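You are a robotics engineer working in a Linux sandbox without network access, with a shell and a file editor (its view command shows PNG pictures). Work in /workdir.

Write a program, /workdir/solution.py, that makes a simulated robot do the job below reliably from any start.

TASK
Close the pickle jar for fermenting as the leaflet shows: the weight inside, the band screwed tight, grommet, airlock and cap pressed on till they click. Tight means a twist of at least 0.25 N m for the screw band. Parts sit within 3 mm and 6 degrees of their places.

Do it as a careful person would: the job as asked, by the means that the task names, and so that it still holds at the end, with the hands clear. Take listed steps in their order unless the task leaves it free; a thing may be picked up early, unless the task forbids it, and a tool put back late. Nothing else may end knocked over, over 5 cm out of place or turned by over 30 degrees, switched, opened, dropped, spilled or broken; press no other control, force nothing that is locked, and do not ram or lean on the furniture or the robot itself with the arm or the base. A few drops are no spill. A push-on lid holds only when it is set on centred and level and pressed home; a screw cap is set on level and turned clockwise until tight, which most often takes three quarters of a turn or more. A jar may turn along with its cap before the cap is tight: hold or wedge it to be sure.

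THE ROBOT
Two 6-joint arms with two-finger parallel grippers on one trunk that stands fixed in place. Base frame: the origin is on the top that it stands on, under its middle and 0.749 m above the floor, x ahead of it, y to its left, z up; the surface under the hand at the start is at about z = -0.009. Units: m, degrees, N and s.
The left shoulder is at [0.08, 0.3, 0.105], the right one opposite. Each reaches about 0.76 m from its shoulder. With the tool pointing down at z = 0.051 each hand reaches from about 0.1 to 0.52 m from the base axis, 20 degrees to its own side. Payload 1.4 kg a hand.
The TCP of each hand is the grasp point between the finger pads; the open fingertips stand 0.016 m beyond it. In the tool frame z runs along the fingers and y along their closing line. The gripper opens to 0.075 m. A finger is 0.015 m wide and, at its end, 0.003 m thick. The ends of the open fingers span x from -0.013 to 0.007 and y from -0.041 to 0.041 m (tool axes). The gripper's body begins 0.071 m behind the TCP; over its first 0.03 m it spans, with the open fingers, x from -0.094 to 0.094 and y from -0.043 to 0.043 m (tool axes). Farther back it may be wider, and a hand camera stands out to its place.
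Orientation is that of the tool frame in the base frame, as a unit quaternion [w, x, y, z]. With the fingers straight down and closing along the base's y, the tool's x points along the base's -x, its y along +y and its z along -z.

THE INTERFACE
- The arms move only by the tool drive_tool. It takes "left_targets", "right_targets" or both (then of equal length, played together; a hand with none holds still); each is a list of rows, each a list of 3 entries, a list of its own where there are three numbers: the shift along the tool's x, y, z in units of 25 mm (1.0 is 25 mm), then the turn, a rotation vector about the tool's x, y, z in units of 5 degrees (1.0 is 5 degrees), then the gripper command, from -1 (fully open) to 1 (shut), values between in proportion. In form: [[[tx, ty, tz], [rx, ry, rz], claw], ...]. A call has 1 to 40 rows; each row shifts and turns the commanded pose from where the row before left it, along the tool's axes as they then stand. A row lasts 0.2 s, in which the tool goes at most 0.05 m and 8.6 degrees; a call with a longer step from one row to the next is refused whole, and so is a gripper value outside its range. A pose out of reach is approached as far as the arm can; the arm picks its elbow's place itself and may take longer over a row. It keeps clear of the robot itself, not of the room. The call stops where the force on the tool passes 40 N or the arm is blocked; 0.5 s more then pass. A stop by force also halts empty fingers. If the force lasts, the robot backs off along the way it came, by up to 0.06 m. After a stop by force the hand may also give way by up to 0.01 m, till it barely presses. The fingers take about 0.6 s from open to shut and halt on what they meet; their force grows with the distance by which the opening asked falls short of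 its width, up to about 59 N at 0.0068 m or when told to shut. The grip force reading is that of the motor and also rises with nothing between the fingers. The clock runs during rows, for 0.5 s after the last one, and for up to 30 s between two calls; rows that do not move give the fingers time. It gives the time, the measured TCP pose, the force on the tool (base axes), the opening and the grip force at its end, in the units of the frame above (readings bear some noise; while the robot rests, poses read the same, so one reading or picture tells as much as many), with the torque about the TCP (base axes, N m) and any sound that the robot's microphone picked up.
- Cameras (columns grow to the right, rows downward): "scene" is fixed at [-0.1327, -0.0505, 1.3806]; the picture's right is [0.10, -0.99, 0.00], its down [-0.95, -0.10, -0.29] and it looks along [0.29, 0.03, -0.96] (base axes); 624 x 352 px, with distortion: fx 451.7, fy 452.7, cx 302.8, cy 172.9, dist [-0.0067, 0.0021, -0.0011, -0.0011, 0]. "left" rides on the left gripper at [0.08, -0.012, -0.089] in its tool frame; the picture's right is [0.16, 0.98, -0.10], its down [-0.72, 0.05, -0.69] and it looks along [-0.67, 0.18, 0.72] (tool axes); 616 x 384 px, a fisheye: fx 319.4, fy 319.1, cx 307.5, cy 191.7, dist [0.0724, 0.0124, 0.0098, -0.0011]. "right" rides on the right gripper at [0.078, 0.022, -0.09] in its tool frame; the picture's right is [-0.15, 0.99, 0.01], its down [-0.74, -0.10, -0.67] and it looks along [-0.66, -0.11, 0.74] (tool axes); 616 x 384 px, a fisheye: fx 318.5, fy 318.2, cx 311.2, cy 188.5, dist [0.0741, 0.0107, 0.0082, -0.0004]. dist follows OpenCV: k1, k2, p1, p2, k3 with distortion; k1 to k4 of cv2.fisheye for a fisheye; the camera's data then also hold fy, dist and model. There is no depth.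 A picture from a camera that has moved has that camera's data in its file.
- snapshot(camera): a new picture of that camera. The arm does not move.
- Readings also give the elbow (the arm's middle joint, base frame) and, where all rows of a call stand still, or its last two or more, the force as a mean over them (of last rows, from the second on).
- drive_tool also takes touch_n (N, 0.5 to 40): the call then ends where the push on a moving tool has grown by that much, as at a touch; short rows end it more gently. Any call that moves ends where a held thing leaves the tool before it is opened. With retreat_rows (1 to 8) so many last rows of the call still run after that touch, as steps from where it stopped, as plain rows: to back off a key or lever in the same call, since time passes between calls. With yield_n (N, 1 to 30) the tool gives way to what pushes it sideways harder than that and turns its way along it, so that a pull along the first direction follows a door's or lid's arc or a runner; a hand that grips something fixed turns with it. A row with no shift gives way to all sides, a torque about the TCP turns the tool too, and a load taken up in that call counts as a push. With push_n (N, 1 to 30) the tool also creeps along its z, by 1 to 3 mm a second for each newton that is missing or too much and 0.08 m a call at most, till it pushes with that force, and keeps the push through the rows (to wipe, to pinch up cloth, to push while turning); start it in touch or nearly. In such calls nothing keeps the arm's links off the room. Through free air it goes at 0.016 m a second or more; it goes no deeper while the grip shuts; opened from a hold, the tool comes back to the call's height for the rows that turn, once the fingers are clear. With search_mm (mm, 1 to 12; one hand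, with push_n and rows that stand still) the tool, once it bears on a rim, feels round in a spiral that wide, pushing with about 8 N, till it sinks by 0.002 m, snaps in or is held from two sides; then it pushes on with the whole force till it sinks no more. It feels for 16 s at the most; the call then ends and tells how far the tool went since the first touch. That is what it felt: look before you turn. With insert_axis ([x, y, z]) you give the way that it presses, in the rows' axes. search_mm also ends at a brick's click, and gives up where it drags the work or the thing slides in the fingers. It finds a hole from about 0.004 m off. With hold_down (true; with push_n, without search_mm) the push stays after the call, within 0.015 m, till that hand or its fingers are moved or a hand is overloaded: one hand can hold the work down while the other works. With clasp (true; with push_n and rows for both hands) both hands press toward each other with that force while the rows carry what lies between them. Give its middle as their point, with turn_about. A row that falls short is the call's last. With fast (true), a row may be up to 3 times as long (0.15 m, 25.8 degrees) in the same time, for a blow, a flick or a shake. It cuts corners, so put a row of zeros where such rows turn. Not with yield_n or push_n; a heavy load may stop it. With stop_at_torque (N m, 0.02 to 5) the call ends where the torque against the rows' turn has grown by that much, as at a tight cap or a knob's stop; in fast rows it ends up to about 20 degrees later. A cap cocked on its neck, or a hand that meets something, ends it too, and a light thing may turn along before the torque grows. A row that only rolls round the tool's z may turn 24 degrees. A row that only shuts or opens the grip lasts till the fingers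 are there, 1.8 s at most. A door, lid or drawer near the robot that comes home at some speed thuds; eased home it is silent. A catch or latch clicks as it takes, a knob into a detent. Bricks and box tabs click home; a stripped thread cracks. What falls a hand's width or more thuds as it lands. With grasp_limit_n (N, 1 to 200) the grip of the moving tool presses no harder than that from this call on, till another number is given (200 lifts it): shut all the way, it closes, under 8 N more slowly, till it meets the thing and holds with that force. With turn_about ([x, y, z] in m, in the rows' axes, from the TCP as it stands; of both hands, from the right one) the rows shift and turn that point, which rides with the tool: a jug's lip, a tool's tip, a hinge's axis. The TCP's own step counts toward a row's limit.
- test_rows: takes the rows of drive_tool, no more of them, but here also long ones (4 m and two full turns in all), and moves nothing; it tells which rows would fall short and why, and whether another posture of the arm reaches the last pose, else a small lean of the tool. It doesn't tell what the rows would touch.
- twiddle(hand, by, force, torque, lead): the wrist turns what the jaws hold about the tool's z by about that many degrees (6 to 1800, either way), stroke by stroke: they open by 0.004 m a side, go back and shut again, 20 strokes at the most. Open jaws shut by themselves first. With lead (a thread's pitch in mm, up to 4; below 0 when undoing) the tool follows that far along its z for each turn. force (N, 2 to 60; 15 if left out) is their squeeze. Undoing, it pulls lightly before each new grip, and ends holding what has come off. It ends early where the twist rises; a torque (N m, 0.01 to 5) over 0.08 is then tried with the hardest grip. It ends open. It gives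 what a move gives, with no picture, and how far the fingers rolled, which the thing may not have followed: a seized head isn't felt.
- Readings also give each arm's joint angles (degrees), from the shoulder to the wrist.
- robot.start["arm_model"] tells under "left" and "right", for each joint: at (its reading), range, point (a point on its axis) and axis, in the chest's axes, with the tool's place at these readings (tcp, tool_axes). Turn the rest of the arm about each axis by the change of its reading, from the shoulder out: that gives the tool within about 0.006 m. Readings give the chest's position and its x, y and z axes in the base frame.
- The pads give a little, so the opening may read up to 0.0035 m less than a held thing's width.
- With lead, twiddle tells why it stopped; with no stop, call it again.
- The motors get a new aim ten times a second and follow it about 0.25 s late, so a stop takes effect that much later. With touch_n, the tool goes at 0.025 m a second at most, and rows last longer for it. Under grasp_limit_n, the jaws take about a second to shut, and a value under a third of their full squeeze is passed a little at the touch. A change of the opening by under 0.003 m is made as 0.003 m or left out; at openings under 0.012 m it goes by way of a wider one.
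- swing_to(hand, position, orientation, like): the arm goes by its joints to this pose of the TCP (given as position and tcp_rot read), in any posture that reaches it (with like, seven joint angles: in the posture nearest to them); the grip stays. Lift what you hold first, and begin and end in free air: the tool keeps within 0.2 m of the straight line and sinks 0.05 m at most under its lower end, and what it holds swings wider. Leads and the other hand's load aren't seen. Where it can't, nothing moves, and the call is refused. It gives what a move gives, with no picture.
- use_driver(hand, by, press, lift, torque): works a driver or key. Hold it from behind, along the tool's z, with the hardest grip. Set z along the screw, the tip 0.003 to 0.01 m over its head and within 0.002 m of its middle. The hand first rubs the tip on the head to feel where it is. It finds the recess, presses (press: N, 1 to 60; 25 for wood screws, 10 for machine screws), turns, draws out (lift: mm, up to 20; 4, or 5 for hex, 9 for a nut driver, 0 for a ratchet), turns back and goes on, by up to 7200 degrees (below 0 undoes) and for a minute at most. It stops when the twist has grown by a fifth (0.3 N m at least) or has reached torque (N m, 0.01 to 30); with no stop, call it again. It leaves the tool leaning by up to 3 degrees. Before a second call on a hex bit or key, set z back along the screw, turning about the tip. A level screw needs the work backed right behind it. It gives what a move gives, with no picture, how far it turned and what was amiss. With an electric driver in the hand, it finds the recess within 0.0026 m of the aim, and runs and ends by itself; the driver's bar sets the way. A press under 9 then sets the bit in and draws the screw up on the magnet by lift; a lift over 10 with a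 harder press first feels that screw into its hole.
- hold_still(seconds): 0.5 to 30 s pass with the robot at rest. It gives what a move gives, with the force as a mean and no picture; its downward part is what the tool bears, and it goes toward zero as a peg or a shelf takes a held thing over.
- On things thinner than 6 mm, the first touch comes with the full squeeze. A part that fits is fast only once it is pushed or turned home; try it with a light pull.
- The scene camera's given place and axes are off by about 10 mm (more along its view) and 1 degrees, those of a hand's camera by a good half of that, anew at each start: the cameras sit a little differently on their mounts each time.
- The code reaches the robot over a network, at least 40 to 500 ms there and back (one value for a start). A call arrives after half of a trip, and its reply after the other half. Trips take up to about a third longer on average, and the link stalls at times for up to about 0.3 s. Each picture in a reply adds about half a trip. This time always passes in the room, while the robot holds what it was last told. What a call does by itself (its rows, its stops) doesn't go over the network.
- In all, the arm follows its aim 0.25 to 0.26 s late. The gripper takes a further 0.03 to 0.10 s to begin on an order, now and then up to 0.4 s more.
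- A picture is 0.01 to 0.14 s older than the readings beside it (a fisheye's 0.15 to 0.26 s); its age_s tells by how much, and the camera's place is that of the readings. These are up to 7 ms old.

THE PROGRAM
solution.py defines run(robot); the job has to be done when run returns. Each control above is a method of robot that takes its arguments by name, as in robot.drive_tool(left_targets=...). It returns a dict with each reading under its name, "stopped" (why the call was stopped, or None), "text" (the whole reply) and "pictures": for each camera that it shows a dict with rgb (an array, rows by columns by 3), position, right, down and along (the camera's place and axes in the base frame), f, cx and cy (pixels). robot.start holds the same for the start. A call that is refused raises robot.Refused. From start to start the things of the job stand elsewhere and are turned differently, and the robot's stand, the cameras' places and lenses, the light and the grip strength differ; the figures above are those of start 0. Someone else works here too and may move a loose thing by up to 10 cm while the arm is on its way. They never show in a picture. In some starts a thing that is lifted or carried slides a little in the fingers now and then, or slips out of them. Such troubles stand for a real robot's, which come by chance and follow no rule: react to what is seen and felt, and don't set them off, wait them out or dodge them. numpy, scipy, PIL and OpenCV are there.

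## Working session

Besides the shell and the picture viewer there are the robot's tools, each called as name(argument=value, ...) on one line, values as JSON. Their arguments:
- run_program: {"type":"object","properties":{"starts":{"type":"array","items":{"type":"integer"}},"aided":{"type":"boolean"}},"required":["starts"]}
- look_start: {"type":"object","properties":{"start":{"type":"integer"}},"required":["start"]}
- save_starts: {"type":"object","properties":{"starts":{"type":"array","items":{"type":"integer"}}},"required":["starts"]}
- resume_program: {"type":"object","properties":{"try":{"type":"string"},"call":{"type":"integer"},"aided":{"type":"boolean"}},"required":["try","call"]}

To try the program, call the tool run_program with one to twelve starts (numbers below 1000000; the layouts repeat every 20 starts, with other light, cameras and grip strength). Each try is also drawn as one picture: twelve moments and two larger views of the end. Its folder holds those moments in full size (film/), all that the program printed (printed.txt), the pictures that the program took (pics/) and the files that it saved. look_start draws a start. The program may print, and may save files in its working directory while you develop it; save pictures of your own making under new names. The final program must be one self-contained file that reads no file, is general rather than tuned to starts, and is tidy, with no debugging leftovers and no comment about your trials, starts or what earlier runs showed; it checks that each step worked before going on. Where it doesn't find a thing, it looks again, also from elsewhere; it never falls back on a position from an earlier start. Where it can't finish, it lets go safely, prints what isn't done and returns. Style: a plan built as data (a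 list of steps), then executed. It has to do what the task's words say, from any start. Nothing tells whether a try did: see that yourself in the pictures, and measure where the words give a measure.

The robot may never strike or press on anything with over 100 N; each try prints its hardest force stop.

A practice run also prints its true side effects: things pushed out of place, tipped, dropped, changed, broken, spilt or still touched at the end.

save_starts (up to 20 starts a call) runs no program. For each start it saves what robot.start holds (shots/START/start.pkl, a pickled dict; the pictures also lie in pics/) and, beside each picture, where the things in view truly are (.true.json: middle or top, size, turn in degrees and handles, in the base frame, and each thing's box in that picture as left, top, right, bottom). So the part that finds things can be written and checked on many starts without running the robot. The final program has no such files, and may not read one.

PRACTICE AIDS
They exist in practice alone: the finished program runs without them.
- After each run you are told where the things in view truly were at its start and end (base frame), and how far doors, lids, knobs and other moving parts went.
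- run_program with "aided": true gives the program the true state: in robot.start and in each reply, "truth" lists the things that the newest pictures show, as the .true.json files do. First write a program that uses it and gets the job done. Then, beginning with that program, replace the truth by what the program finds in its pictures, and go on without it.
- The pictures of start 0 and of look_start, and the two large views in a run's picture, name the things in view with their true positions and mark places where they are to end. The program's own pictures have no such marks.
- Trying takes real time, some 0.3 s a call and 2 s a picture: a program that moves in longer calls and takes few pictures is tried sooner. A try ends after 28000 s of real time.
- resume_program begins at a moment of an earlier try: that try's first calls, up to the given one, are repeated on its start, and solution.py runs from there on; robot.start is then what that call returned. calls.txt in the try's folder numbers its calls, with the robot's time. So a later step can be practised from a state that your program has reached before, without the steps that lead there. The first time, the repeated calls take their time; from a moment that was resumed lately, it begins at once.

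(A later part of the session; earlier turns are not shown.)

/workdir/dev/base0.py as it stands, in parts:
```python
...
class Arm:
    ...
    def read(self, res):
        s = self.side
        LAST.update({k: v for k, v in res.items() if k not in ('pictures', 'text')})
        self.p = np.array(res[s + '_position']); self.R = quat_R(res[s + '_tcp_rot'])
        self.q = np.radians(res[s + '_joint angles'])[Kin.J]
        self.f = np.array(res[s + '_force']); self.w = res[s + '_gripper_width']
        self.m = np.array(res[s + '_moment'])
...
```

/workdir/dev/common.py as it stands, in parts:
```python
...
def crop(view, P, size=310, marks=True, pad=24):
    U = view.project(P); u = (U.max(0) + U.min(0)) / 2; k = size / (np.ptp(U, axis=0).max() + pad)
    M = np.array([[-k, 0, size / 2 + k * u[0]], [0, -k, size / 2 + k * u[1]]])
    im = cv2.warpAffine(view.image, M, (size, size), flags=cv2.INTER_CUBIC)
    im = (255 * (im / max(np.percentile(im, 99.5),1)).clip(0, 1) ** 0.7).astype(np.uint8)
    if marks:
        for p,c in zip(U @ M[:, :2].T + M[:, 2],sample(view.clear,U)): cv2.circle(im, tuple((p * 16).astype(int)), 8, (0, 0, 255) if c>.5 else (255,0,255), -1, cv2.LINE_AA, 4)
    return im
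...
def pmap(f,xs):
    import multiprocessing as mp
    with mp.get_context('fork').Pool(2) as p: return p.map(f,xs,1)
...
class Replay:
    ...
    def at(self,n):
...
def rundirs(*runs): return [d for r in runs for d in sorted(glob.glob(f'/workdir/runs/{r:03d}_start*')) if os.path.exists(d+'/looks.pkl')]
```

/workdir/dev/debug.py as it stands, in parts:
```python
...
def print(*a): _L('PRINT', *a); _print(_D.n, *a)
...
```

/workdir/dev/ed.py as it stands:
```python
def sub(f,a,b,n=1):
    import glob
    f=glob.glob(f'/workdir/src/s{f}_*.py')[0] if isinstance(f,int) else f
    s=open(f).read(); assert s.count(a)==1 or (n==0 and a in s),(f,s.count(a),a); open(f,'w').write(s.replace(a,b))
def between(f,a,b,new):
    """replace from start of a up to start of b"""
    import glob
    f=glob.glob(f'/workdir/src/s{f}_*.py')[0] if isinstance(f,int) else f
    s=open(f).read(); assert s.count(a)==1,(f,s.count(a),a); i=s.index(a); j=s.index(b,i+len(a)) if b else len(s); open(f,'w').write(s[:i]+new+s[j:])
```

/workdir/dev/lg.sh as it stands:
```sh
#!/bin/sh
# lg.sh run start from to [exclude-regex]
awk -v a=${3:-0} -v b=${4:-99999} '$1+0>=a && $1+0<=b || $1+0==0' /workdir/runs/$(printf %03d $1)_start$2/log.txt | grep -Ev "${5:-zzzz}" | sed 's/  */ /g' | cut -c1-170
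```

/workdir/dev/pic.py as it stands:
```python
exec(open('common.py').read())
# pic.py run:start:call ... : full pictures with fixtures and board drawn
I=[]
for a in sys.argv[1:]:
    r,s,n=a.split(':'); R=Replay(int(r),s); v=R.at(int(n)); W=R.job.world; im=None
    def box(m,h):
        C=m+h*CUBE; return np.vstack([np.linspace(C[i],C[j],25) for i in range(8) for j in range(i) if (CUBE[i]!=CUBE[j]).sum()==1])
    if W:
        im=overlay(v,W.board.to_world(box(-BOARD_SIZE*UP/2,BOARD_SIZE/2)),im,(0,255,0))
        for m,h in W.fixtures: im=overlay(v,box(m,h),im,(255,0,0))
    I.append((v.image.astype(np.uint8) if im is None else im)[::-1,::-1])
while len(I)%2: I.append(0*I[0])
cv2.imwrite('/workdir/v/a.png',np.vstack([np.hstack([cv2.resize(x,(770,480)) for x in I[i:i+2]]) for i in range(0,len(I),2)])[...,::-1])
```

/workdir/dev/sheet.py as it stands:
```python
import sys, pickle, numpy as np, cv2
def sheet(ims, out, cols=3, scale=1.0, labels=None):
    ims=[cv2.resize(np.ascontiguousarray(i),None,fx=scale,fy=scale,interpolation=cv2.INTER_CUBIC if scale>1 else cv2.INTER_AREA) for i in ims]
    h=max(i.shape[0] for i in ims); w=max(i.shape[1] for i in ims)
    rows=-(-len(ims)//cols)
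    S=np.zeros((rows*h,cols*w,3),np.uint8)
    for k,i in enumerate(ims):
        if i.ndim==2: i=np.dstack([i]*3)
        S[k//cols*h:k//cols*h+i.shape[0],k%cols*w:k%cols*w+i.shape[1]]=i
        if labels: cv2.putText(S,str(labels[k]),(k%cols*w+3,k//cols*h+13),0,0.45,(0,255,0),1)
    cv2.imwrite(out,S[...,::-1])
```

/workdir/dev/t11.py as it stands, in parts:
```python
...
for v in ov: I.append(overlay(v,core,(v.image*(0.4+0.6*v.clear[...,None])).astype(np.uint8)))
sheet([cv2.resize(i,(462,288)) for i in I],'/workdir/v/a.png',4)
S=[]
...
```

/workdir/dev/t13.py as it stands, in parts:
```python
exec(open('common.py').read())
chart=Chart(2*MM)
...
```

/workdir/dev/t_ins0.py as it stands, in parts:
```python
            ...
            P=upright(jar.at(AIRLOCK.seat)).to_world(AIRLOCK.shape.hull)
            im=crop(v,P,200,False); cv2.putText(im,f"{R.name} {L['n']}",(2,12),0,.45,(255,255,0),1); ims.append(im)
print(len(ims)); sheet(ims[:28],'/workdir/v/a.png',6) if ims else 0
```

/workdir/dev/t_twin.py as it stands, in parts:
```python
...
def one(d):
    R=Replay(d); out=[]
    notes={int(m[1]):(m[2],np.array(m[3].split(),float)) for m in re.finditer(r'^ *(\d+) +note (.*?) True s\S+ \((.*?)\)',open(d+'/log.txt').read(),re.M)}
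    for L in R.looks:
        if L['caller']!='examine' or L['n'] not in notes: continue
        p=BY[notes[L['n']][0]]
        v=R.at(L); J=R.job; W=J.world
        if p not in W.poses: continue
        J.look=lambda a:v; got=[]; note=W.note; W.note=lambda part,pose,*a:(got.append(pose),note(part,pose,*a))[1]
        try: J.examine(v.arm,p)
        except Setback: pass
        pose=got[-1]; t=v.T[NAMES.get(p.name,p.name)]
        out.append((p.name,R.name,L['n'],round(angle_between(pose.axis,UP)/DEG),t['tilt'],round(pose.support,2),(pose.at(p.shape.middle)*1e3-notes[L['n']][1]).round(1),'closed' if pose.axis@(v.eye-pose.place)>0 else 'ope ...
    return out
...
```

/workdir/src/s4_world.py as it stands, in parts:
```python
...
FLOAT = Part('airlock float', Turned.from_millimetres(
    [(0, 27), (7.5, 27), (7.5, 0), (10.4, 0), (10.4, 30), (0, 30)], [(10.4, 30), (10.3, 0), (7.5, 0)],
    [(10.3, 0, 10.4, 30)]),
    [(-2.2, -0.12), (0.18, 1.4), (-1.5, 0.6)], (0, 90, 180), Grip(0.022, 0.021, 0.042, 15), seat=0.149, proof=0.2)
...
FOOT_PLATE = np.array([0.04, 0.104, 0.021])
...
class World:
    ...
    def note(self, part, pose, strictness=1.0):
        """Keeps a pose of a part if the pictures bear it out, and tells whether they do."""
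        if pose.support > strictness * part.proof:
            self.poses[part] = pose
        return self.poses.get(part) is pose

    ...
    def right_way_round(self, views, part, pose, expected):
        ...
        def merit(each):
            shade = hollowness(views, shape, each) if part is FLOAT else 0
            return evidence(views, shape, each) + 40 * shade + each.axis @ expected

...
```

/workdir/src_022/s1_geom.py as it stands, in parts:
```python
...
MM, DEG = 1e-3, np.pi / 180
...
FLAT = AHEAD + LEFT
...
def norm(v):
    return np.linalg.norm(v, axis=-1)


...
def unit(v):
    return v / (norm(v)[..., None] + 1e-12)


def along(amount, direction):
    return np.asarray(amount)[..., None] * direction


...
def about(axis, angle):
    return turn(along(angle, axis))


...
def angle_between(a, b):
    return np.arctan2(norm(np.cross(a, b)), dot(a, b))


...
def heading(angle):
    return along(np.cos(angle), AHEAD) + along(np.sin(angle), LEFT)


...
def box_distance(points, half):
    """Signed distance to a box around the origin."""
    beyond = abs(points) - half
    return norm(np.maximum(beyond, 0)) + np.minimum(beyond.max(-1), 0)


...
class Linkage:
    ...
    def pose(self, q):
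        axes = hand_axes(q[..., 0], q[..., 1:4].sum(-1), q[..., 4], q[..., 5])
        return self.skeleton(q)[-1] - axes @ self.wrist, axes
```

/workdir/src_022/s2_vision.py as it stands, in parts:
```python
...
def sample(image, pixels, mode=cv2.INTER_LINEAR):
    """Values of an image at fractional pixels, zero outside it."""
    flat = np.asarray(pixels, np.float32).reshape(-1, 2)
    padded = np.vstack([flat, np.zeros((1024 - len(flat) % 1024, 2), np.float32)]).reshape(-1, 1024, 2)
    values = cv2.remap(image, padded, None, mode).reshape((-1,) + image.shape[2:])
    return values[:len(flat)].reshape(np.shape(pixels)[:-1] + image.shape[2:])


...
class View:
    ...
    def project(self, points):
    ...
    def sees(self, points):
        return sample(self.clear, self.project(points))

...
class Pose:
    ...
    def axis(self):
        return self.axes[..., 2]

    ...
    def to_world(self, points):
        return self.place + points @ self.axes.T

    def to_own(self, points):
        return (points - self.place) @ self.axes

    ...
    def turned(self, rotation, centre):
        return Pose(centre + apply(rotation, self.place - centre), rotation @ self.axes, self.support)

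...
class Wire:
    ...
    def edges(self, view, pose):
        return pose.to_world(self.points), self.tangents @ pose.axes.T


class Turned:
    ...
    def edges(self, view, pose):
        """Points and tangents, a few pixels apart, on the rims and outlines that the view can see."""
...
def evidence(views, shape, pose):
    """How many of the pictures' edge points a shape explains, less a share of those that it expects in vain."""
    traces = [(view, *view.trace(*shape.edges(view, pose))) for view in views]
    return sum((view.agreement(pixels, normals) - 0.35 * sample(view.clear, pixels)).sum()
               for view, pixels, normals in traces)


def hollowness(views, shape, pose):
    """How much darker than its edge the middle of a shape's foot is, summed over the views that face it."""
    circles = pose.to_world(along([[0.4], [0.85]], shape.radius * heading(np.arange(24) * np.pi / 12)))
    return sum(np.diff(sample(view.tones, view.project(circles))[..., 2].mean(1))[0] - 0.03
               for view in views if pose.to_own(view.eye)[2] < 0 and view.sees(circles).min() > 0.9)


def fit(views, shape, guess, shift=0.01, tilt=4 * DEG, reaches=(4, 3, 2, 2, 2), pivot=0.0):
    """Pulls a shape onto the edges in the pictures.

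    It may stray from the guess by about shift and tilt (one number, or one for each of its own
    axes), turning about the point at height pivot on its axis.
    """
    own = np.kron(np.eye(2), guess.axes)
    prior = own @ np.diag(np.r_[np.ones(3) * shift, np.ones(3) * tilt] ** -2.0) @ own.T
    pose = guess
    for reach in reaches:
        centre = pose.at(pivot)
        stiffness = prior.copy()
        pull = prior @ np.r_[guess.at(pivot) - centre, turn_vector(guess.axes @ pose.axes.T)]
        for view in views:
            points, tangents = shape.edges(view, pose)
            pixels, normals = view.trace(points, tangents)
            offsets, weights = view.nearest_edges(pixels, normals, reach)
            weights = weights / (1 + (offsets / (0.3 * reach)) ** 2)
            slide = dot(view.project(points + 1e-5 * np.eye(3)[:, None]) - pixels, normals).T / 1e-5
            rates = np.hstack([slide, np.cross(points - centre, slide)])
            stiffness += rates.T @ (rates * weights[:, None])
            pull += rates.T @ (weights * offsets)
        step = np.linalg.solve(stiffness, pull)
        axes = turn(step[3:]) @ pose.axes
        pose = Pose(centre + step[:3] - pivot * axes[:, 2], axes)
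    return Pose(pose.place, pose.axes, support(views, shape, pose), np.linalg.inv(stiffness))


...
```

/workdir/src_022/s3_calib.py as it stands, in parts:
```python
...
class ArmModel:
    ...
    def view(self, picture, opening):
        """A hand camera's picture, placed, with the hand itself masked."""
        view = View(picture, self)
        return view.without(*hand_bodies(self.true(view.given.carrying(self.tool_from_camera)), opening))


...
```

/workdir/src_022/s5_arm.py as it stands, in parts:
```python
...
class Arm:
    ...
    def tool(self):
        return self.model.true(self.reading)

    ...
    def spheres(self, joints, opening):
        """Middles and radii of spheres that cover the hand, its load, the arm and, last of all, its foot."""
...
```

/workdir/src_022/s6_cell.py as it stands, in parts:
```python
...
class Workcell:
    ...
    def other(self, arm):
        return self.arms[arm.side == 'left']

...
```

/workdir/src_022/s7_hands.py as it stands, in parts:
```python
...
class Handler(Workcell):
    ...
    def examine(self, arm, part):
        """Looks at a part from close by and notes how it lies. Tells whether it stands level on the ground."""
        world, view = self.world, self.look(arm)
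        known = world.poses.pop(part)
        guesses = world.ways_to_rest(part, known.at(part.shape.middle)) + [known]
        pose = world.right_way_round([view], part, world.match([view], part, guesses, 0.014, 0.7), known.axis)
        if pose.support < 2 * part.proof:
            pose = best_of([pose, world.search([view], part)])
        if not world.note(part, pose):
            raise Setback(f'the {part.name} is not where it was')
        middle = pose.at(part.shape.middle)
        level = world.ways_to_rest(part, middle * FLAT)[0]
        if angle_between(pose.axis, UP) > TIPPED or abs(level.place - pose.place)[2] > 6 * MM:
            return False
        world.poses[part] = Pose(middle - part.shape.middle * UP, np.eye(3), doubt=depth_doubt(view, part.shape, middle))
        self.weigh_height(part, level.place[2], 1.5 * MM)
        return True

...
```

```bash
cd /workdir/dev; cat > t14.py <<'E'
exec(open('common.py').read())
import re
def one(d):
    R=Replay(d); out=[]
    notes={int(m[1]):(m[2],np.array(m[3].split(),float)) for m in re.finditer(r'^ *(\d+) +note (.*?) True s\S+ \((.*?)\)',open(d+'/log.txt').read(),re.M)}
    for L in R.looks:
        if L['caller']!='examine' or L['n'] not in notes or 'float' not in notes[L['n']][0]: continue
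        v=R.at(L); J=R.job; W=J.world; p=FLOAT
        if v.T['float']['tilt']<30 or p not in W.poses: continue
        J.look=lambda a:v; got=[]; rw=W.right_way_round
        def f(views,part,pose,exp):
            shape=p.shape; twin = pose.turned(about(pose.axes[:, 0], np.pi), pose.at(shape.walls[0, :, 1].mean()))
            twin = fit(views, shape, twin, 3 * MM, 3 * DEG, (3, 2, 2), shape.middle)
            a,b=sorted([pose,twin],key=lambda q:q.to_own(v.eye)[2]); r=rw(views,part,pose,exp)
            got.append((a,f"{R.name} {L['n']} view {angle_between(-a.axis,v.eye-a.place)/DEG:.0f} ev open {evidence(views,shape,a):.1f} closed {evidence(views,shape,b):.1f} hollow {hollowness(views,shape,a):.2f} -> {'open' if r.axis@a.axis>0 else 'closed'}")); return r
        W.right_way_round=f
        try: J.examine(v.arm,p)
        except Setback: pass
        im=crop(v,p.shape.edges(v,got[-1][0])[0],200,False); cv2.putText(im,f"{R.name} {L['n']}",(2,12),0,.45,(0,255,0),1)
        out.append((got[-1][1],im))
    return out[:14]
O=sum(pmap(one,rundirs(*map(int,sys.argv[1:]))),[])
for o in O: print(o[0])
sheet([o[1] for o in O],'/workdir/v/a.png',8)
E
python t14.py 20 22
```

```text
020:42 465 view 75 ev open 39.5 closed 38.0 hollow 0.14 -> open
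020:42 489 view 20 ev open 42.1 closed 38.6 hollow 0.81 -> open
020:42 507 view 60 ev open 34.2 closed 33.2 hollow 0.59 -> open
020:42 509 view 18 ev open 32.8 closed 39.3 hollow 0.83 -> open
020:42 517 view 22 ev open 49.4 closed 47.4 hollow 0.81 -> open
020:42 523 view 16 ev open 33.4 closed 27.3 hollow 0.68 -> open
020:42 545 view 49 ev open 39.1 closed 36.4 hollow 0.66 -> open
020:42 547 view 39 ev open 45.2 closed 40.0 hollow 0.62 -> open
020:44 401 view 70 ev open 32.5 closed 30.3 hollow 0.35 -> open
020:44 403 view 40 ev open 35.1 closed 30.1 hollow 0.61 -> open
020:44 438 view 73 ev open 29.9 closed 32.5 hollow -0.05 -> closed
022:44 470 view 54 ev open 43.2 closed 37.0 hollow 0.63 -> open
022:44 483 view 50 ev open 46.5 closed 37.3 hollow 0.56 -> open
022:44 513 view 73 ev open 33.4 closed 34.8 hollow 0.16 -> open
022:44 516 view 23 ev open 46.6 closed 41.8 hollow 0.61 -> open
022:44 519 view 70 ev open 37.8 closed 38.1 hollow 0.21 -> open
022:44 522 view 25 ev open 48.2 closed 44.3 hollow 0.73 -> open
022:44 526 view 70 ev open 36.5 closed 37.2 hollow 0.20 -> open
022:44 529 view 24 ev open 49.2 closed 43.5 hollow 0.68 -> open
022:44 532 view 70 ev open 38.6 closed 38.8 hollow 0.21 -> open
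022:44 535 view 25 ev open 49.5 closed 44.0 hollow 0.64 -> open
022:44 539 view 74 ev open 32.9 closed 34.3 hollow 0.14 -> open
022:44 542 view 23 ev open 46.0 closed 42.9 hollow 0.65 -> open
022:44 545 view 70 ev open 36.3 closed 36.9 hollow 0.21 -> open
022:44 548 view 25 ev open 46.5 closed 42.8 hollow 0.73 -> open
```

View /workdir/v/a.png

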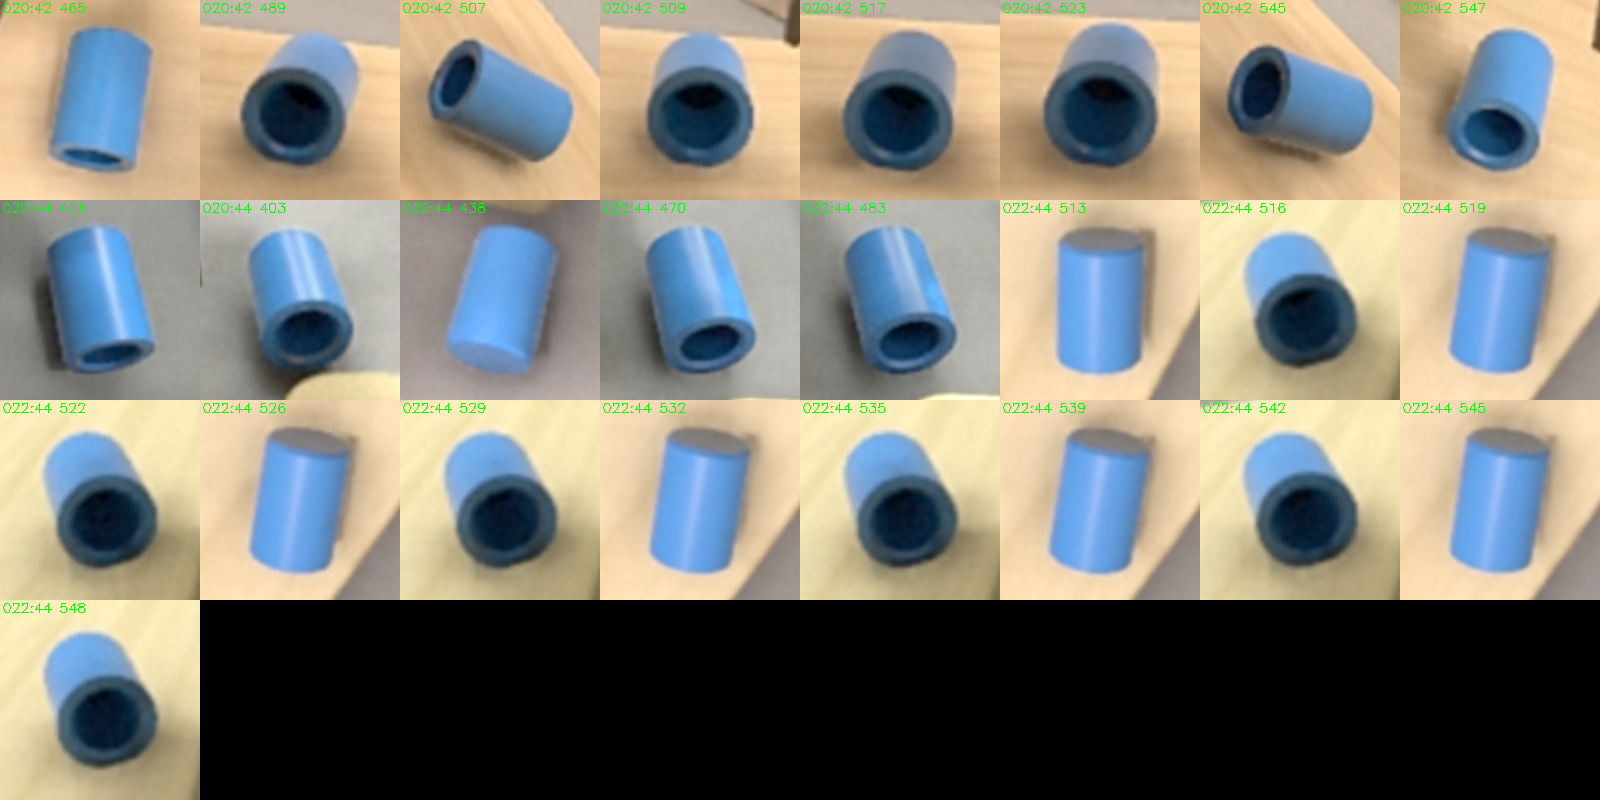

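```bash
cd /workdir/dev; cat > e.py <<'E'
from ed import *
between(2,"def hollowness","def fit(",'''def hollowness(views, shape, pose):
    """How much darker than its edge the middle of a shape's foot is; views count by how squarely they face it."""
    circles = pose.to_world(along([[0.4], [0.85]], shape.radius * heading(np.arange(24) * np.pi / 12)))
    return sum((np.diff(sample(view.tones, view.project(circles))[..., 2].mean(1))[0] - 0.05)
               * min(0, unit(pose.to_own(view.eye))[2]) ** 2 for view in views if view.sees(circles).min() > 0.9)


''')
sub(4,"+ 40 * shade +","+ 60 * shade +")
sub(7,"0.014, 0.7), known.axis)","0.014, 0.7), 2 * known.axis)")
E
python e.py; python t14.py 20 22 | cut -c1-90;  ./lg.sh 22 44 0 40 '^ *[0-9]+ +[lr] n[0-9]|sight |blend|lower \(|grip |hold |watch|twist' | grep float;  ./lg.sh 22 44 395 497 'sight |blend|lower \(|hold |watch|twist' | cut -c1-150 | grep -v ' [lr] n[0-9][0-9]'
```

```text
020:42 465 view 75 ev open 39.5 closed 38.0 hollow 0.01 -> closed
020:42 489 view 20 ev open 42.1 closed 38.6 hollow 0.69 -> open
020:42 507 view 60 ev open 34.2 closed 33.2 hollow 0.14 -> open
020:42 509 view 18 ev open 32.8 closed 39.3 hollow 0.73 -> open
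020:42 517 view 22 ev open 49.4 closed 47.4 hollow 0.68 -> open
020:42 523 view 16 ev open 33.4 closed 27.3 hollow 0.61 -> open
020:42 545 view 49 ev open 39.1 closed 36.4 hollow 0.28 -> open
020:42 547 view 39 ev open 45.2 closed 40.0 hollow 0.36 -> open
020:44 401 view 70 ev open 32.5 closed 30.3 hollow 0.04 -> open
020:44 403 view 40 ev open 35.1 closed 30.1 hollow 0.34 -> open
020:44 438 view 73 ev open 29.9 closed 32.5 hollow -0.01 -> open
022:44 470 view 54 ev open 43.2 closed 37.0 hollow 0.21 -> open
022:44 483 view 50 ev open 46.5 closed 37.3 hollow 0.22 -> open
022:44 513 view 73 ev open 33.4 closed 34.8 hollow 0.01 -> closed
022:44 516 view 23 ev open 46.6 closed 41.8 hollow 0.49 -> open
022:44 519 view 70 ev open 37.8 closed 38.1 hollow 0.02 -> closed
022:44 522 view 25 ev open 48.2 closed 44.3 hollow 0.59 -> open
022:44 526 view 70 ev open 36.5 closed 37.2 hollow 0.02 -> closed
022:44 529 view 24 ev open 49.2 closed 43.5 hollow 0.55 -> open
022:44 532 view 70 ev open 38.6 closed 38.8 hollow 0.02 -> closed
022:44 535 view 25 ev open 49.5 closed 44.0 hollow 0.51 -> open
022:44 539 view 74 ev open 32.9 closed 34.3 hollow 0.01 -> closed
022:44 542 view 23 ev open 46.0 closed 42.9 hollow 0.53 -> open
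022:44 545 view 70 ev open 36.3 closed 36.9 hollow 0.02 -> closed
022:44 548 view 25 ev open 46.5 closed 42.8 hollow 0.58 -> open
 27 note airlock float True s0.24 (-20 -112 -1) t91.3 T(-18 -113 4) t90
 0 === look over the table t=0.0
 395 r n3 (270 3 193) e(-2.9 -1.3 -5.9) F(2 4 3) Mz-0.01 w30.8 me(0.1 -0.8 15.1) t0.2 T(0 -1 15) t1
 396 r n3 (271 4 194) e(-1.9 -0.8 -4.9) F(-2 -2 -3) Mz-0.01 w30.8 me(1.1 0.4 16.8) t0.4 T(1 0 17) t0
 397 r n3 (270 5 194) e(-2.0 -0.1 -4.4) F(0 0 0) Mz-0.02 w30.8 me(0.1 0.9 16.6) t0.3 T(1 0 17) t0
 398 r n3 (271 4 194) e(-1.1 0.2 -4.2) F(-2 -3 -3) Mz-0.01 w30.8 me(1.0 0.5 16.3) t0.2 T(1 0 16) t0
 399 r n3 (270 5 193) e(-1.4 0.6 -4.4) F(-2 -3 -3) Mz-0.01 w30.8 me(-0.2 0.5 15.8) t0.2 T(1 0 16) t1
 400 r n3 (268 4 191) e(-2.9 -0.5 -4.5) F(2 2 2) Mz0.00 w30.8 me(-1.6 -0.7 13.6) t0.7 T(0 -1 14) t1
 401 r n3 (270 4 187) e(-2.3 -0.5 -4.7) F(1 2 2) Mz-0.02 w30.8 me(-0.1 -0.3 9.5) t0.7 T(1 0 9) t1
 402 r n3 (269 4 185) e(-2.7 -0.5 -4.8) F(2 3 2) Mz-0.05 w30.8 me(-0.4 -0.2 7.5) t0.9 T(1 0 8) t1
 403 r n3 (270 4 183) e(-2.1 -0.2 -4.6) F(2 4 2) Mz-0.03 w30.8 me(0.1 -0.2 5.6) t0.9 T(1 0 6) t1
 404 r n3 (270 4 181) e(-2.3 -0.2 -4.7) F(3 4 2) Mz-0.02 w30.8 me(-0.1 -0.1 3.6) t0.9 T(1 0 4) t1
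 405 r n3 (270 4 179) e(-2.5 -0.4 -4.6) F(2 4 4) Mz-0.03 w30.8 me(-0.3 -0.2 1.7) t0.9 T(1 0 2) t1
 406 r n3 (270 4 178) e(-1.7 0.3 -3.2) F(2 3 6) Mz-0.04 w30.8 me(-0.0 -0.4 0.9) t0.4 T(1 0 2) t1
 407 r n3 (269 4 178) e(-1.1 1.9 -1.3) F(1 2 8) Mz0.00 w30.8 me(-0.3 -0.1 0.5) t0.4 T(1 0 2) t1
 407 LOWERED 0.6 T(1 0 2) t1
 409 r n2 (269 4 178) e(-1.3 2.1 -1.4) F(1 2 9) Mz0.00 w30.8 me(-0.6 -0.1 0.0) t0.1 T(1 0 2) t1
 410 r n3 (270 4 178) e(-2.0 -0.9 -2.3) F(1 2 7) Mz-0.02 w30.8 me(0.2 -0.4 0.3) t0.0 T(1 0 2) t1
 411 r n3 (270 4 178) e(-1.1 0.9 -0.4) F(1 2 12) Mz-0.03 w30.8 me(-0.0 -0.5 -0.2) t0.2 T(1 0 2) t0
 412 r n3 (269 4 177) e(0.4 3.2 1.5) F(1 2 14) Mz-0.02 w30.8 me(-0.3 -0.6 -0.6) t0.5 T(1 0 2) t0
 413 r n3 (270 3 177) e(1.9 4.3 3.4) F(0 1 16) Mz0.01 w30.8 me(0.2 -0.9 -0.9) t0.8 T(0 0 2) t1
 414 ! drive_tool {'heard': 'snap'}
 414 r n3 (270 3 176) e(2.4 4.8 4.2) F(-1 1 17) Mz0.00 w30.8 me(-0.0 -1.4 -2.2) t0.8 T(0 -1 1) t1
 414 LOWERED -1.9 T(0 -1 1) t1
 414 let_go
 415 r n2 (267 -1 169) e(0.1 0.8 -3.0) F(-1 0 4) Mz0.02 w41.0 T(0 0 1) t0
 416 r n7 (271 4 192) e(-1.2 -0.5 -4.4) F(-1 -2 -2) Mz-0.01 w41.0 T(0 0 1) t0
 417 r n5 (265 -4 221) e(-1.0 0.0 -3.6) F(-2 -3 -4) Mz0.01 w41.0 T(0 0 1) t0
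 417 === put the float into the airlock t=709.8
 417 present
 417 take
 417 grip left cost inf q(-129 34 -71 16 64 60) pitch 24
 417 grip right cost inf q(132 28 -68 -24 -19 -10) pitch 24
 417 rearrange
 417 take
 417 grip left cost inf q(-127 45 -77 25 49 72) pitch 40
 417 grip right cost inf q(131 46 -82 -7 -16 -16) pitch 45
 417 PRINT Setback: there is no way to grip the airlock float.
 417 recover
 417 present
 417 find
 420 note airlock float False s0.21 (-20 -110 3) t89.3 T(-18 -113 4) t90
 428 l n9 (204 170 209) e(-2.1 -0.7 -1.8) F(-1 0 -2) Mz0.01 w0.0 T(-18 -113 4) t90
 432 note airlock float False s0.21 (-20 -110 3) t89.3 T(-18 -113 4) t90
 439 r n9 (156 -129 208) e(-0.9 -2.4 -4.2) F(0 1 1) Mz-0.03 w0.4 T(-18 -113 4) t90
 443 note airlock float True s0.38 (-19 -111 0) t89.5 T(-18 -113 4) t90
 443 take
 443 grip left cost inf q(-127 46 -79 27 50 73) pitch 38
 443 grip right cost inf q(132 29 -68 -23 -18 -11) pitch 24
 443 rearrange
 443 take
 443 grip left cost inf q(-127 47 -79 27 48 74) pitch 40
 443 grip right cost inf q(130 48 -82 -6 -15 -18) pitch 45
 443 PRINT Setback: there is no way to grip the airlock float.
 443 recover
 443 present
 443 find
 446 note airlock float False s0.20 (-19 -110 6) t90.7 T(-18 -113 4) t90
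 453 l n9 (166 138 211) e(-1.5 -0.2 0.6) F(0 -0 0) Mz0.01 w0.0 T(-18 -113 4) t90
 457 note airlock float False s0.04 (-21 -110 5) t2.0 T(-18 -113 4) t90
 464 r n9 (195 -159 209) e(-2.7 -1.3 -3.2) F(1 1 1) Mz0.00 w0.4 T(-18 -113 4) t90
 468 note airlock float True s0.25 (-18 -111 2) t91.3 T(-18 -113 4) t90
 468 take
 468 grip left cost inf q(-129 36 -73 19 64 62) pitch 24
 468 grip right cost inf q(132 28 -68 -24 -19 -9) pitch 24
 468 rearrange
 468 take
 468 grip left cost 23.5 q(-94 37 -42 -5 -10 -69) pitch 105
 468 grip right cost 21.0 q(127 108 -133 45 -9 -29) pitch 105
 470 note airlock float True s0.53 (-20 -109 3) t92.2 T(-18 -113 4) t90
 470 grip right cost 22.3 q(126 112 -135 48 -7 -30) pitch 110
 471 r n6 (-29 -114 18) e(0.7 -4.4 -4.1) F(-1 -1 2) Mz-0.08 w42.2 T(-18 -113 4) t90
 472 r n3 (-30 -110 21) e(0.8 -4.1 -4.0) F(-1 -1 -0) Mz-0.05 w42.2 T(-18 -113 4) t90
 473 r n5 (-30 -108 15) e(1.4 -5.5 -2.6) F(1 -5 15) Mz0.04 w42.2 T(-18 -113 4) t90
 474 r n3 (-30 -109 15) e(1.8 -7.6 -2.8) F(1 -4 19) Mz0.06 w41.8 T(-18 -113 4) t90
 475 r n3 (-30 -108 14) e(2.6 -9.1 -3.6) F(2 -8 20) Mz0.06 w42.2 T(-18 -113 4) t90
 476 r n3 (-30 -108 14) e(3.6 -10.7 -4.0) F(0 -5 20) Mz0.05 w42.2 T(-18 -113 4) t90
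 477 r n3 (-30 -108 14) e(4.6 -12.1 -4.5) F(2 -9 21) Mz0.12 w42.2 T(-18 -113 4) t90
 478 r n3 (-30 -108 14) e(5.1 -13.8 -5.0) F(2 -6 22) Mz0.10 w42.2 T(-18 -113 4) t90
 479 r n3 (-30 -108 14) e(6.1 -15.3 -5.5) F(1 -9 23) Mz0.12 w42.2 T(-18 -113 4) t90
 480 r n3 (-30 -108 14) e(7.2 -16.6 -5.9) F(0 -8 22) Mz0.09 w42.2 T(-18 -113 4) t90
 480 PRINT Setback: the hand does not come to rest where it should.
 480 recover
 481 r n5 (-38 -96 51) e(-1.0 -4.1 -3.8) F(1 -1 -2) Mz-0.01 w42.2 T(-18 -113 4) t90
 481 present
 481 take
 481 grip left cost inf q(-129 36 -74 19 65 63) pitch 24
 481 grip right cost inf q(131 27 -66 -26 -19 -8) pitch 24
 481 rearrange
 481 take
 481 grip left cost 26.5 q(-95 37 -42 -6 -9 -69) pitch 105
 481 grip right cost 24.0 q(126 112 -135 48 -7 -30) pitch 110
 482 r n4 (-27 -126 52) e(-2.2 -2.6 -3.5) F(-0 2 1) Mz0.04 w42.2 T(-18 -113 4) t90
 483 note airlock float True s0.54 (-20 -110 3) t92.0 T(-18 -113 4) t90
 483 grip right cost 25.2 q(126 112 -135 48 -7 -30) pitch 110
 484 r n6 (-30 -115 19) e(0.3 -5.0 -3.3) F(-1 -1 2) Mz-0.03 w42.2 T(-18 -113 4) t90
 485 r n3 (-31 -111 21) e(-0.3 -4.7 -4.2) F(1 -1 -1) Mz-0.02 w42.2 T(-18 -113 4) t90
 486 r n3 (-30 -110 22) e(-0.4 -4.5 -4.4) F(-0 1 -0) Mz0.04 w42.2 T(-18 -113 4) t90
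 487 r n5 (-31 -107 16) e(-0.0 -5.2 -2.6) F(0 -3 11) Mz0.03 w42.2 T(-18 -113 4) t90
 488 r n3 (-31 -107 16) e(0.1 -5.7 -1.6) F(1 -4 11) Mz0.04 w42.2 T(-18 -113 4) t90
 489 r n3 (-31 -108 15) e(0.6 -6.7 -2.3) F(-1 -5 18) Mz0.06 w42.2 T(-18 -113 4) t90
 490 r n3 (-31 -108 14) e(1.1 -7.6 -3.0) F(-0 -5 19) Mz0.02 w42.2 T(-18 -113 4) t90
 491 r n3 (-31 -108 14) e(1.3 -8.7 -3.7) F(3 -5 17) Mz0.12 w42.2 T(-18 -113 4) t90
 492 r n3 (-31 -108 15) e(1.7 -9.2 -3.8) F(1 -7 15) Mz0.06 w42.2 T(-18 -113 4) t90
 493 r n2 (-35 -114 13) e(-2.5 -15.8 -6.1) F(-1 -7 17) Mz-0.01 w20.5 T(-21 -120 4) t89
 494 r n2 (-35 -115 12) e(-2.7 -16.1 -6.8) F(0 -8 16) Mz0.03 w20.1 T(-21 -120 4) t89
 495 r n5 (-38 -110 26) e(-1.1 -4.3 -3.4) F(1 -2 -1) Mz0.02 w20.1 T(-22 -116 16) t89
 496 r n4 (-37 -110 41) e(-0.9 -4.2 -4.3) F(-0 0 -2) Mz-0.01 w20.1 T(-21 -117 31) t88
 497 set_down
 497 grip left cost 24.5 q(-37 33 -42 7 -37 -74) pitch 125
 497 grip right cost 11.0 q(32 89 -117 64 8 -1) pitch 55
 497 grip left cost 17.8 q(-65 29 -24 -1 20 43) pitch 75
 497 grip right cost inf q(41 46 -56 -3 -7 -26) pitch 105
 497 grip left cost 21.9 q(-46 40 -42 17 -28 27) pitch 115
 497 grip right cost 17.2 q(33 84 -109 51 15 -65) pitch 65
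 497 grip left cost inf q(-38 28 -29 9 -48 3) pitch 105
 497 grip right cost 20.8 q(33 51 -60 -4 -12 84) pitch 100
 497 grip left cost 19.4 q(-54 34 -29 7 13 -33) pitch 105
 497 grip right cost inf q(57 69 -106 46 -40 -104) pitch 130
 497 grip left cost 18.2 q(-45 48 -55 25 -7 -57) pitch 95
 497 grip right cost 20.3 q(36 67 -85 32 -8 27) pitch 105
 497 grip left cost 6.5 q(-33 25 -29 -4 -41 -67) pitch 50
 497 grip right cost 17.6 q(37 41 -45 -5 -1 -2) pitch 80
 497 grip left cost 9.5 q(-38 38 -43 8 -48 65) pitch 45
 497 grip right cost 17.7 q(36 41 -45 -7 10 -34) pitch 85
 497 grip left cost 20.0 q(-46 35 -31 2 -22 30) pitch 75
 497 grip right cost 20.9 q(33 56 -68 9 24 -64) pitch 110
 497 grip left cost inf q(-67 33 -39 9 44 -14) pitch 80
 497 grip right cost 21.6 q(32 51 -61 -3 -2 84) pitch 90
 497 grip left cost 18.8 q(-58 37 -34 5 19 -36) pitch 75
 497 grip right cost inf q(65 65 -107 45 -50 -93) pitch 40
 497 grip left cost 21.4 q(-45 44 -51 18 -15 -56) pitch 95
 497 grip right cost inf q(14 60 -92 35 52 4) pitch 95
 497 grip left cost 12.3 q(-73 30 -33 3 29 66) pitch 60
 497 grip right cost 8.2 q(29 99 -129 71 8 -1) pitch 50
 497 grip left cost 17.1 q(-63 30 -22 1 3 48) pitch 90
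 497 grip right cost 8.0 q(32 101 -132 73 9 -36) pitch 50
 497 grip left cost inf q(-43 29 -29 10 -50 23) pitch 125
 497 grip right cost 16.2 q(30 91 -117 51 15 -66) pitch 65
 497 grip left cost inf q(-42 25 -24 8 -48 0) pitch 105
 497 grip right cost 19.4 q(22 89 -117 51 4 77) pitch 90
 497 grip left cost 17.8 q(-52 34 -29 10 -3 -32) pitch 100
 497 grip right cost 19.4 q(28 84 -108 46 -4 53) pitch 105
 497 grip left cost 20.0 q(-46 47 -57 30 -15 -57) pitch 90
 497 grip right cost 21.2 q(32 93 -123 68 -5 29) pitch 125
 497 grip left cost 11.1 q(-38 35 -46 15 -39 -72) pitch 55
 497 grip right cost 21.1 q(30 90 -118 64 8 -1) pitch 125
 497 grip left cost 20.6 q(-62 32 -27 1 7 49) pitch 95
 497 grip right cost 22.1 q(31 85 -110 52 15 -31) pitch 120
 497 grip left cost inf q(-73 37 -52 25 51 10) pitch 95
 497 grip right cost 18.9 q(34 76 -96 32 17 -61) pitch 110
 497 grip left cost inf q(-71 26 -25 0 44 -16) pitch 80
 497 grip right cost 20.0 q(40 86 -109 41 8 -86) pitch 100
 497 grip left cost 17.9 q(-54 43 -46 18 -3 -33) pitch 80
 497 grip right cost 18.2 q(33 88 -112 46 -6 58) pitch 75
 497 grip left cost 12.8 q(-67 29 -23 -4 36 -71) pitch 55
 497 grip right cost 8.3 q(40 103 -137 79 -16 34) pitch 45
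 497 grip left cost 18.4 q(-40 53 -62 21 7 -84) pitch 80
 497 grip right cost 17.3 q(40 47 -52 17 -1 -2) pitch 80
 497 grip left cost 19.0 q(-40 33 -26 -6 -18 65) pitch 105
 497 grip right cost 11.0 q(32 62 -82 46 25 -32) pitch 55
 497 grip left cost 17.2 q(-43 33 -27 1 -4 32) pitch 95
 497 grip right cost 17.5 q(33 58 -73 25 1 111) pitch 85
 497 grip left cost 16.9 q(-44 31 -24 1 6 3) pitch 95
 497 grip right cost 10.4 q(28 45 -52 6 40 -108) pitch 50
 497 grip left cost 17.1 q(-33 28 -19 -3 -16 -18) pitch 90
 497 grip right cost 17.5 q(36 36 -33 1 -5 54) pitch 95
 497 grip left cost 16.7 q(-32 31 -25 -2 -10 -46) pitch 85
 497 grip right cost 17.0 q(35 27 -16 -7 6 23) pitch 90
 497 grip left cost 10.8 q(-22 32 -40 4 -38 -59) pitch 55
 497 grip right cost 17.0 q(40 27 -16 -5 -1 -2) pitch 95
 497 grip left cost 5.8 q(-19 44 -69 25 -46 -92) pitch 45
 497 grip right cost 17.1 q(46 26 -15 -7 -7 -26) pitch 90
 497 grip left cost 6.6 q(-28 63 -87 53 -39 35) pitch 45
 497 grip right cost 18.8 q(40 33 -28 -3 16 -61) pitch 105
 497 grip left cost 13.7 q(-32 63 -82 48 -23 4) pitch 60
 497 grip right cost 18.8 q(38 52 -61 18 -5 86) pitch 85
 497 grip left cost 19.9 q(-34 32 -27 -3 -17 -17) pitch 95
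 497 grip right cost 14.3 q(50 37 -37 -1 -34 64) pitch 60
 497 grip left cost 19.9 q(-33 33 -31 -2 -13 -46) pitch 100
 497 grip right cost 21.6 q(33 36 -36 2 15 20) pitch 95
 497 grip left cost 20.2 q(-37 42 -47 5 -11 -82) pitch 100
 497 grip right cost 19.8 q(38 37 -37 -5 7 -5) pitch 95
 497 grip left cost 22.2 q(-38 35 -33 -3 -34 64) pitch 120
 497 grip right cost 18.6 q(34 51 -59 14 20 -36) pitch 75
 497 grip left cost 19.5 q(-41 34 -31 1 -22 32) pitch 105
 497 grip right cost 18.8 q(34 49 -56 -1 -2 111) pitch 95
 497 grip left cost 17.8 q(-40 29 -20 -4 -17 5) pitch 95
 497 grip right cost 17.2 q(32 59 -73 23 0 80) pitch 90
 497 grip left cost 19.6 q(-34 29 -24 -2 -24 -18) pitch 85
 497 grip right cost inf q(58 59 -91 43 -39 -108) pitch 130
 497 grip left cost 16.5 q(-35 31 -26 -4 -13 -49) pitch 80
 497 grip right cost 17.5 q(34 35 -33 -3 8 21) pitch 85
 497 grip left cost 6.3 q(-25 29 -36 -3 -40 -62) pitch 50
 497 grip right cost 16.4 q(38 34 -30 -3 7 -5) pitch 90
 497 grip left cost 5.8 q(-23 50 -79 34 -46 -98) pitch 45
 497 grip right cost 18.6 q(37 39 -39 1 17 -34) pitch 100
 497 grip left cost 19.6 q(-40 36 -34 -2 -19 34) pitch 80
 497 grip right cost 20.0 q(39 36 -34 -7 20 -63) pitch 105
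 497 grip left cost 18.5 q(-39 47 -53 16 -18 4) pitch 80
 497 grip right cost 19.0 q(39 43 -46 -3 -6 86) pitch 85
 497 grip left cost inf q(-61 32 -37 -1 48 -39) pitch 65
 497 grip right cost inf q(65 57 -93 45 -50 -100) pitch 40
 497 grip left cost 19.2 q(-48 44 -46 7 15 -61) pitch 75
 497 grip right cost 23.1 q(32 34 -35 -7 18 16) pitch 105
```

```bash
cd /workdir/dev; cat t_meet.py; python t_meet.py 16 18 20 22 | cut -c1-220; ./lg.sh 22 53 150 260 '^ *[0-9]+ +[lr] n[0-9]|sight |blend|lower \(|hold |watch|twist|like|SEAT' | cut -c1-140 | head -50
```

```text
exec(open('common.py').read())
for d in rundirs(*map(int,sys.argv[1:])):
    R=Replay(d); J=R.job; seen=set()
    for i,(n,kw,res) in enumerate(R.rec):
        if isinstance(res,str): continue
        k=[k for k in res if 'out of reach' in k]
        if not k or 'meet' not in res[k[0]]: continue
        for a in J.arms: a.note(res)
        S=[a.spheres(a.joints,a.width) for a in J.arms]
        D=cdist(S[0][0],S[1][0])-S[0][1][:,None]-S[1][1]; u,v=np.unravel_index(D.argmin(),D.shape)
        key=tuple((J.arms[1].tool.place*100).round())
        if key in seen: continue
        seen.add(key)
        print(R.name,i,k[0][:5],res[k[0]][-62:-22],'gap %.0f'%(D.min()*1e3),'L',u-len(D),(S[0][0][u]*1e3).round(),'R',v,(S[1][0][v]*1e3).round(),np.degrees(J.arms[0].joints).round(),np.degrees(J.arms[1].joints).round())
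018:26 122 left  rm would meet the other arm; short by 0. gap -51 L -105 [328. 110. 310.] R 9 [324. 114. 306.] [-26.  93. -79.  10.  -8.  16.] [ 49.  45. -10.  -8.  -1.   6.]
018:26 138 right would meet the robot's body; short by 0. gap 277 L -5 [ 35. 276. 225.] R 4 [216. -19. 167.] [ 44. 114. -78.  -1.   1.  -1.] [  49.  100. -119.   46.   -1.    7.]
022:53 143 right  would meet the robot's body; short by 0 gap 38 L -3 [ 57. 327. 148.] R 2 [117. 239. 183.] [ 95.  80. -30.  -3.   0.  -0.] [ 80.  40. -33.  14.  15. -45.]
 0 === look over the table t=0.0
 150 note vented lid True s0.71 (132 210 13) t0.1 T(147 208 12) t0
 150 weigh 7.0 -> (131.7 210.6 7.5)
 150 grip right cost 13.1 q(81 39 -37 19 15 -45) pitch 22
 151 ! drive_tool {'right hand out of reach, approached as far as the arm can': "row 3 (row 3: the arm would meet the robot's body; short by
 151 PRINT Setback: the hand met something on its way.
 151 recover
 151 present
 151 take
 151 grip left cost inf q(-53 123 -134 8 -11 112) pitch 10
 151 grip right cost 15.5 q(81 39 -37 19 15 -45) pitch 22
 154 note vented lid True s0.71 (132 210 13) t0.2 T(147 208 12) t0
 154 weigh 7.0 -> (131.6 210.7 7.6)
 154 grip right cost 16.2 q(81 39 -37 19 15 -45) pitch 22
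 155 ! drive_tool {'right hand out of reach, approached as far as the arm can': "row 2 (row 2: the arm would meet the robot's body; short by
 155 PRINT Setback: the hand met something on its way.
 155 recover
 155 present
 155 take
 155 grip left cost inf q(-53 123 -134 8 -11 112) pitch 10
 155 grip right cost 18.6 q(81 39 -37 19 15 -45) pitch 22
 155 rearrange
 155 take
 155 grip left cost inf q(-132 90 -144 19 33 36) pitch 50
 155 grip right cost 16.3 q(81 37 -32 16 14 -44) pitch 20
 158 note vented lid True s0.71 (129 210 12) t0.1 T(147 208 12) t0
 158 weigh 7.0 -> (129.2 210.6 7.3)
 158 grip right cost 17.4 q(81 37 -33 16 14 -44) pitch 20
 159 ! drive_tool {'right hand out of reach, approached as far as the arm can': "row 2 (row 2: the arm would meet the robot's body; short by
 159 PRINT Setback: the hand met something on its way.
 159 recover
 159 present
 159 take
 159 grip left cost inf q(-54 124 -135 8 -11 111) pitch 10
 159 grip right cost 21.9 q(81 39 -37 20 15 -44) pitch 22
 159 rearrange
 159 take
 159 grip left cost inf q(-132 89 -144 19 33 35) pitch 50
 159 grip right cost 19.7 q(81 37 -33 16 14 -44) pitch 20
 162 note vented lid True s0.71 (130 210 13) t0.3 T(147 208 12) t0
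 162 weigh 7.0 -> (129.8 210.5 7.8)
 162 grip right cost 20.2 q(81 37 -33 16 14 -44) pitch 20
 163 ! drive_tool {'right hand out of reach, approached as far as the arm can': "row 2 (row 2: the arm would meet the robot's body; short by
 163 PRINT Setback: the hand met something on its way.
 163 recover
 163 present
 163 take
 163 grip left cost inf q(-54 124 -134 8 -11 111) pitch 10
 163 grip right cost 24.8 q(81 39 -37 19 15 -44) pitch 22
 163 rearrange
```

```bash
cd /workdir/dev; python - <<'E'
exec(open('common.py').read())
R=Replay(22,53); J=R.job
for i in (143,151,155):
    res=R.rec[i][2]; print([v for k,v in res.items() if 'reach' in k], res['right_position'], res['right_joint angles'], res['left_joint angles'])
# gaps in the readings' frame between the right hand and the left foot, all runs
for d in rundirs(16,18,20,22):
    R=Replay(d); J=R.job; best=(1,)
    for i,(n,kw,res) in enumerate(R.rec):
        if isinstance(res,str) or 'left_position' not in res or n=='snapshot': continue
        for a in J.arms: a.note(res)
        for a in J.arms:
            o=J.other(a)
            if norm((a.tool.place-o.model.linkage.base)*FLAT)>.25: continue
            m,r=a.spheres(a.joints,a.width); m2,r2=o.spheres(o.joints,o.width)
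            D=cdist(m,m2[-8:])-r[:,None]-r2[-8:]; u,v=np.unravel_index(D.argmin(),D.shape)
            fp=(box_distance(m-o.model.linkage.base,FOOT_PLATE)-r).min()
            best=min(best,(round(D.min(),3),i,a.side,u,v-8,round(fp,3),tuple((a.tool.place*1e3).round()),tuple(np.degrees(a.joints).round()),tuple(np.degrees(o.joints).round()[:3])))
    if best[0]<.09: print(R.name,*[np.array(x) if isinstance(x,tuple) else x for x in best])
print(J.arms[0].model.linkage.base,J.arms[0].model.linkage.shoulder)
E
python pic.py 22:53:150 22:53:3
```

```text
["row 3 (row 3: the arm would meet the robot's body; short by 0.01 m and 0.0 degrees)"] [0.1412, 0.2237, 0.0709] [79.8, 49.6, 0.0, 46.7, 62.6, 74.9, -45.5] [-95.2, 9.9, 0.0, 44.0, 79.0, 90.0, 0.0]
["row 3 (row 3: the arm would meet the robot's body; short by 0.01 m and 0.0 degrees)"] [0.1411, 0.2224, 0.073] [79.7, 48.7, 0.0, 48.0, 61.9, 74.6, -45.9] [-95.2, 9.9, 0.0, 44.0, 79.0, 90.0, 0.0]
["row 2 (row 2: the arm would meet the robot's body; short by 0.005 m and 0.0 degrees)"] [0.1406, 0.2219, 0.0741] [79.7, 48.6, 0.0, 47.9, 62.2, 74.6, -45.8] [-95.2, 9.9, 0.0, 44.0, 79.0, 90.0, 0.0]
018:26 0.049 38 left 0 -5 0.074 [ 120. -121.   70.] [-82.  61. -66.  22.  -2.   8.] [-45. 114. -78.]
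020:44 0.029 437 left 0 -3 0.063 [ -23. -137.   67.] [-96.  41. -35.  -9.   2. -71.] [-94.  81. -32.]
020:47 0.03 214 right 4 -3 0.042 [185. 243.  29.] [ 74.  29. -22.  15.  17. -32.] [ 95.  80. -31.]
020:50 0.046 92 right 4 -3 0.036 [141. 167.  49.] [ 80.  43. -41.  10.   5. -16.] [ 95.  80. -29.]
020:53 0.013 162 right 0 -3 0.008 [134. 232.  38.] [ 78.  29. -19.   1.  27. -78.] [ 95.  80. -31.]
022:53 0.035 159 right 2 -3 0.034 [138. 223.  74.] [ 80.  38. -28.  10.  14. -46.] [ 95.  80. -30.]
022:74 0.069 505 left 0 -3 0.057 [ 154. -133.   40.] [-77.  57. -68.  28.  -1.  -3.] [-94.  81. -32.]
022:77 0.048 639 right 0 -1 0.048 [226. 155.  43.] [  83.   53.  -69.   27.  -25. -105.] [ 95.  81. -32.]
[0.06 0.3  0.  ] [0.02 0.1 ]Traceback (most recent call last):
  File "/workdir/dev/pic.py", line 5, in <module>
    r,s,n=a.split(':'); R=Replay(int(r),s); v=R.at(int(n)); W=R.job.world; im=None
                                              ~~~~^^^^^^^^
  File "<string>", line 70, in at
StopIteration
```

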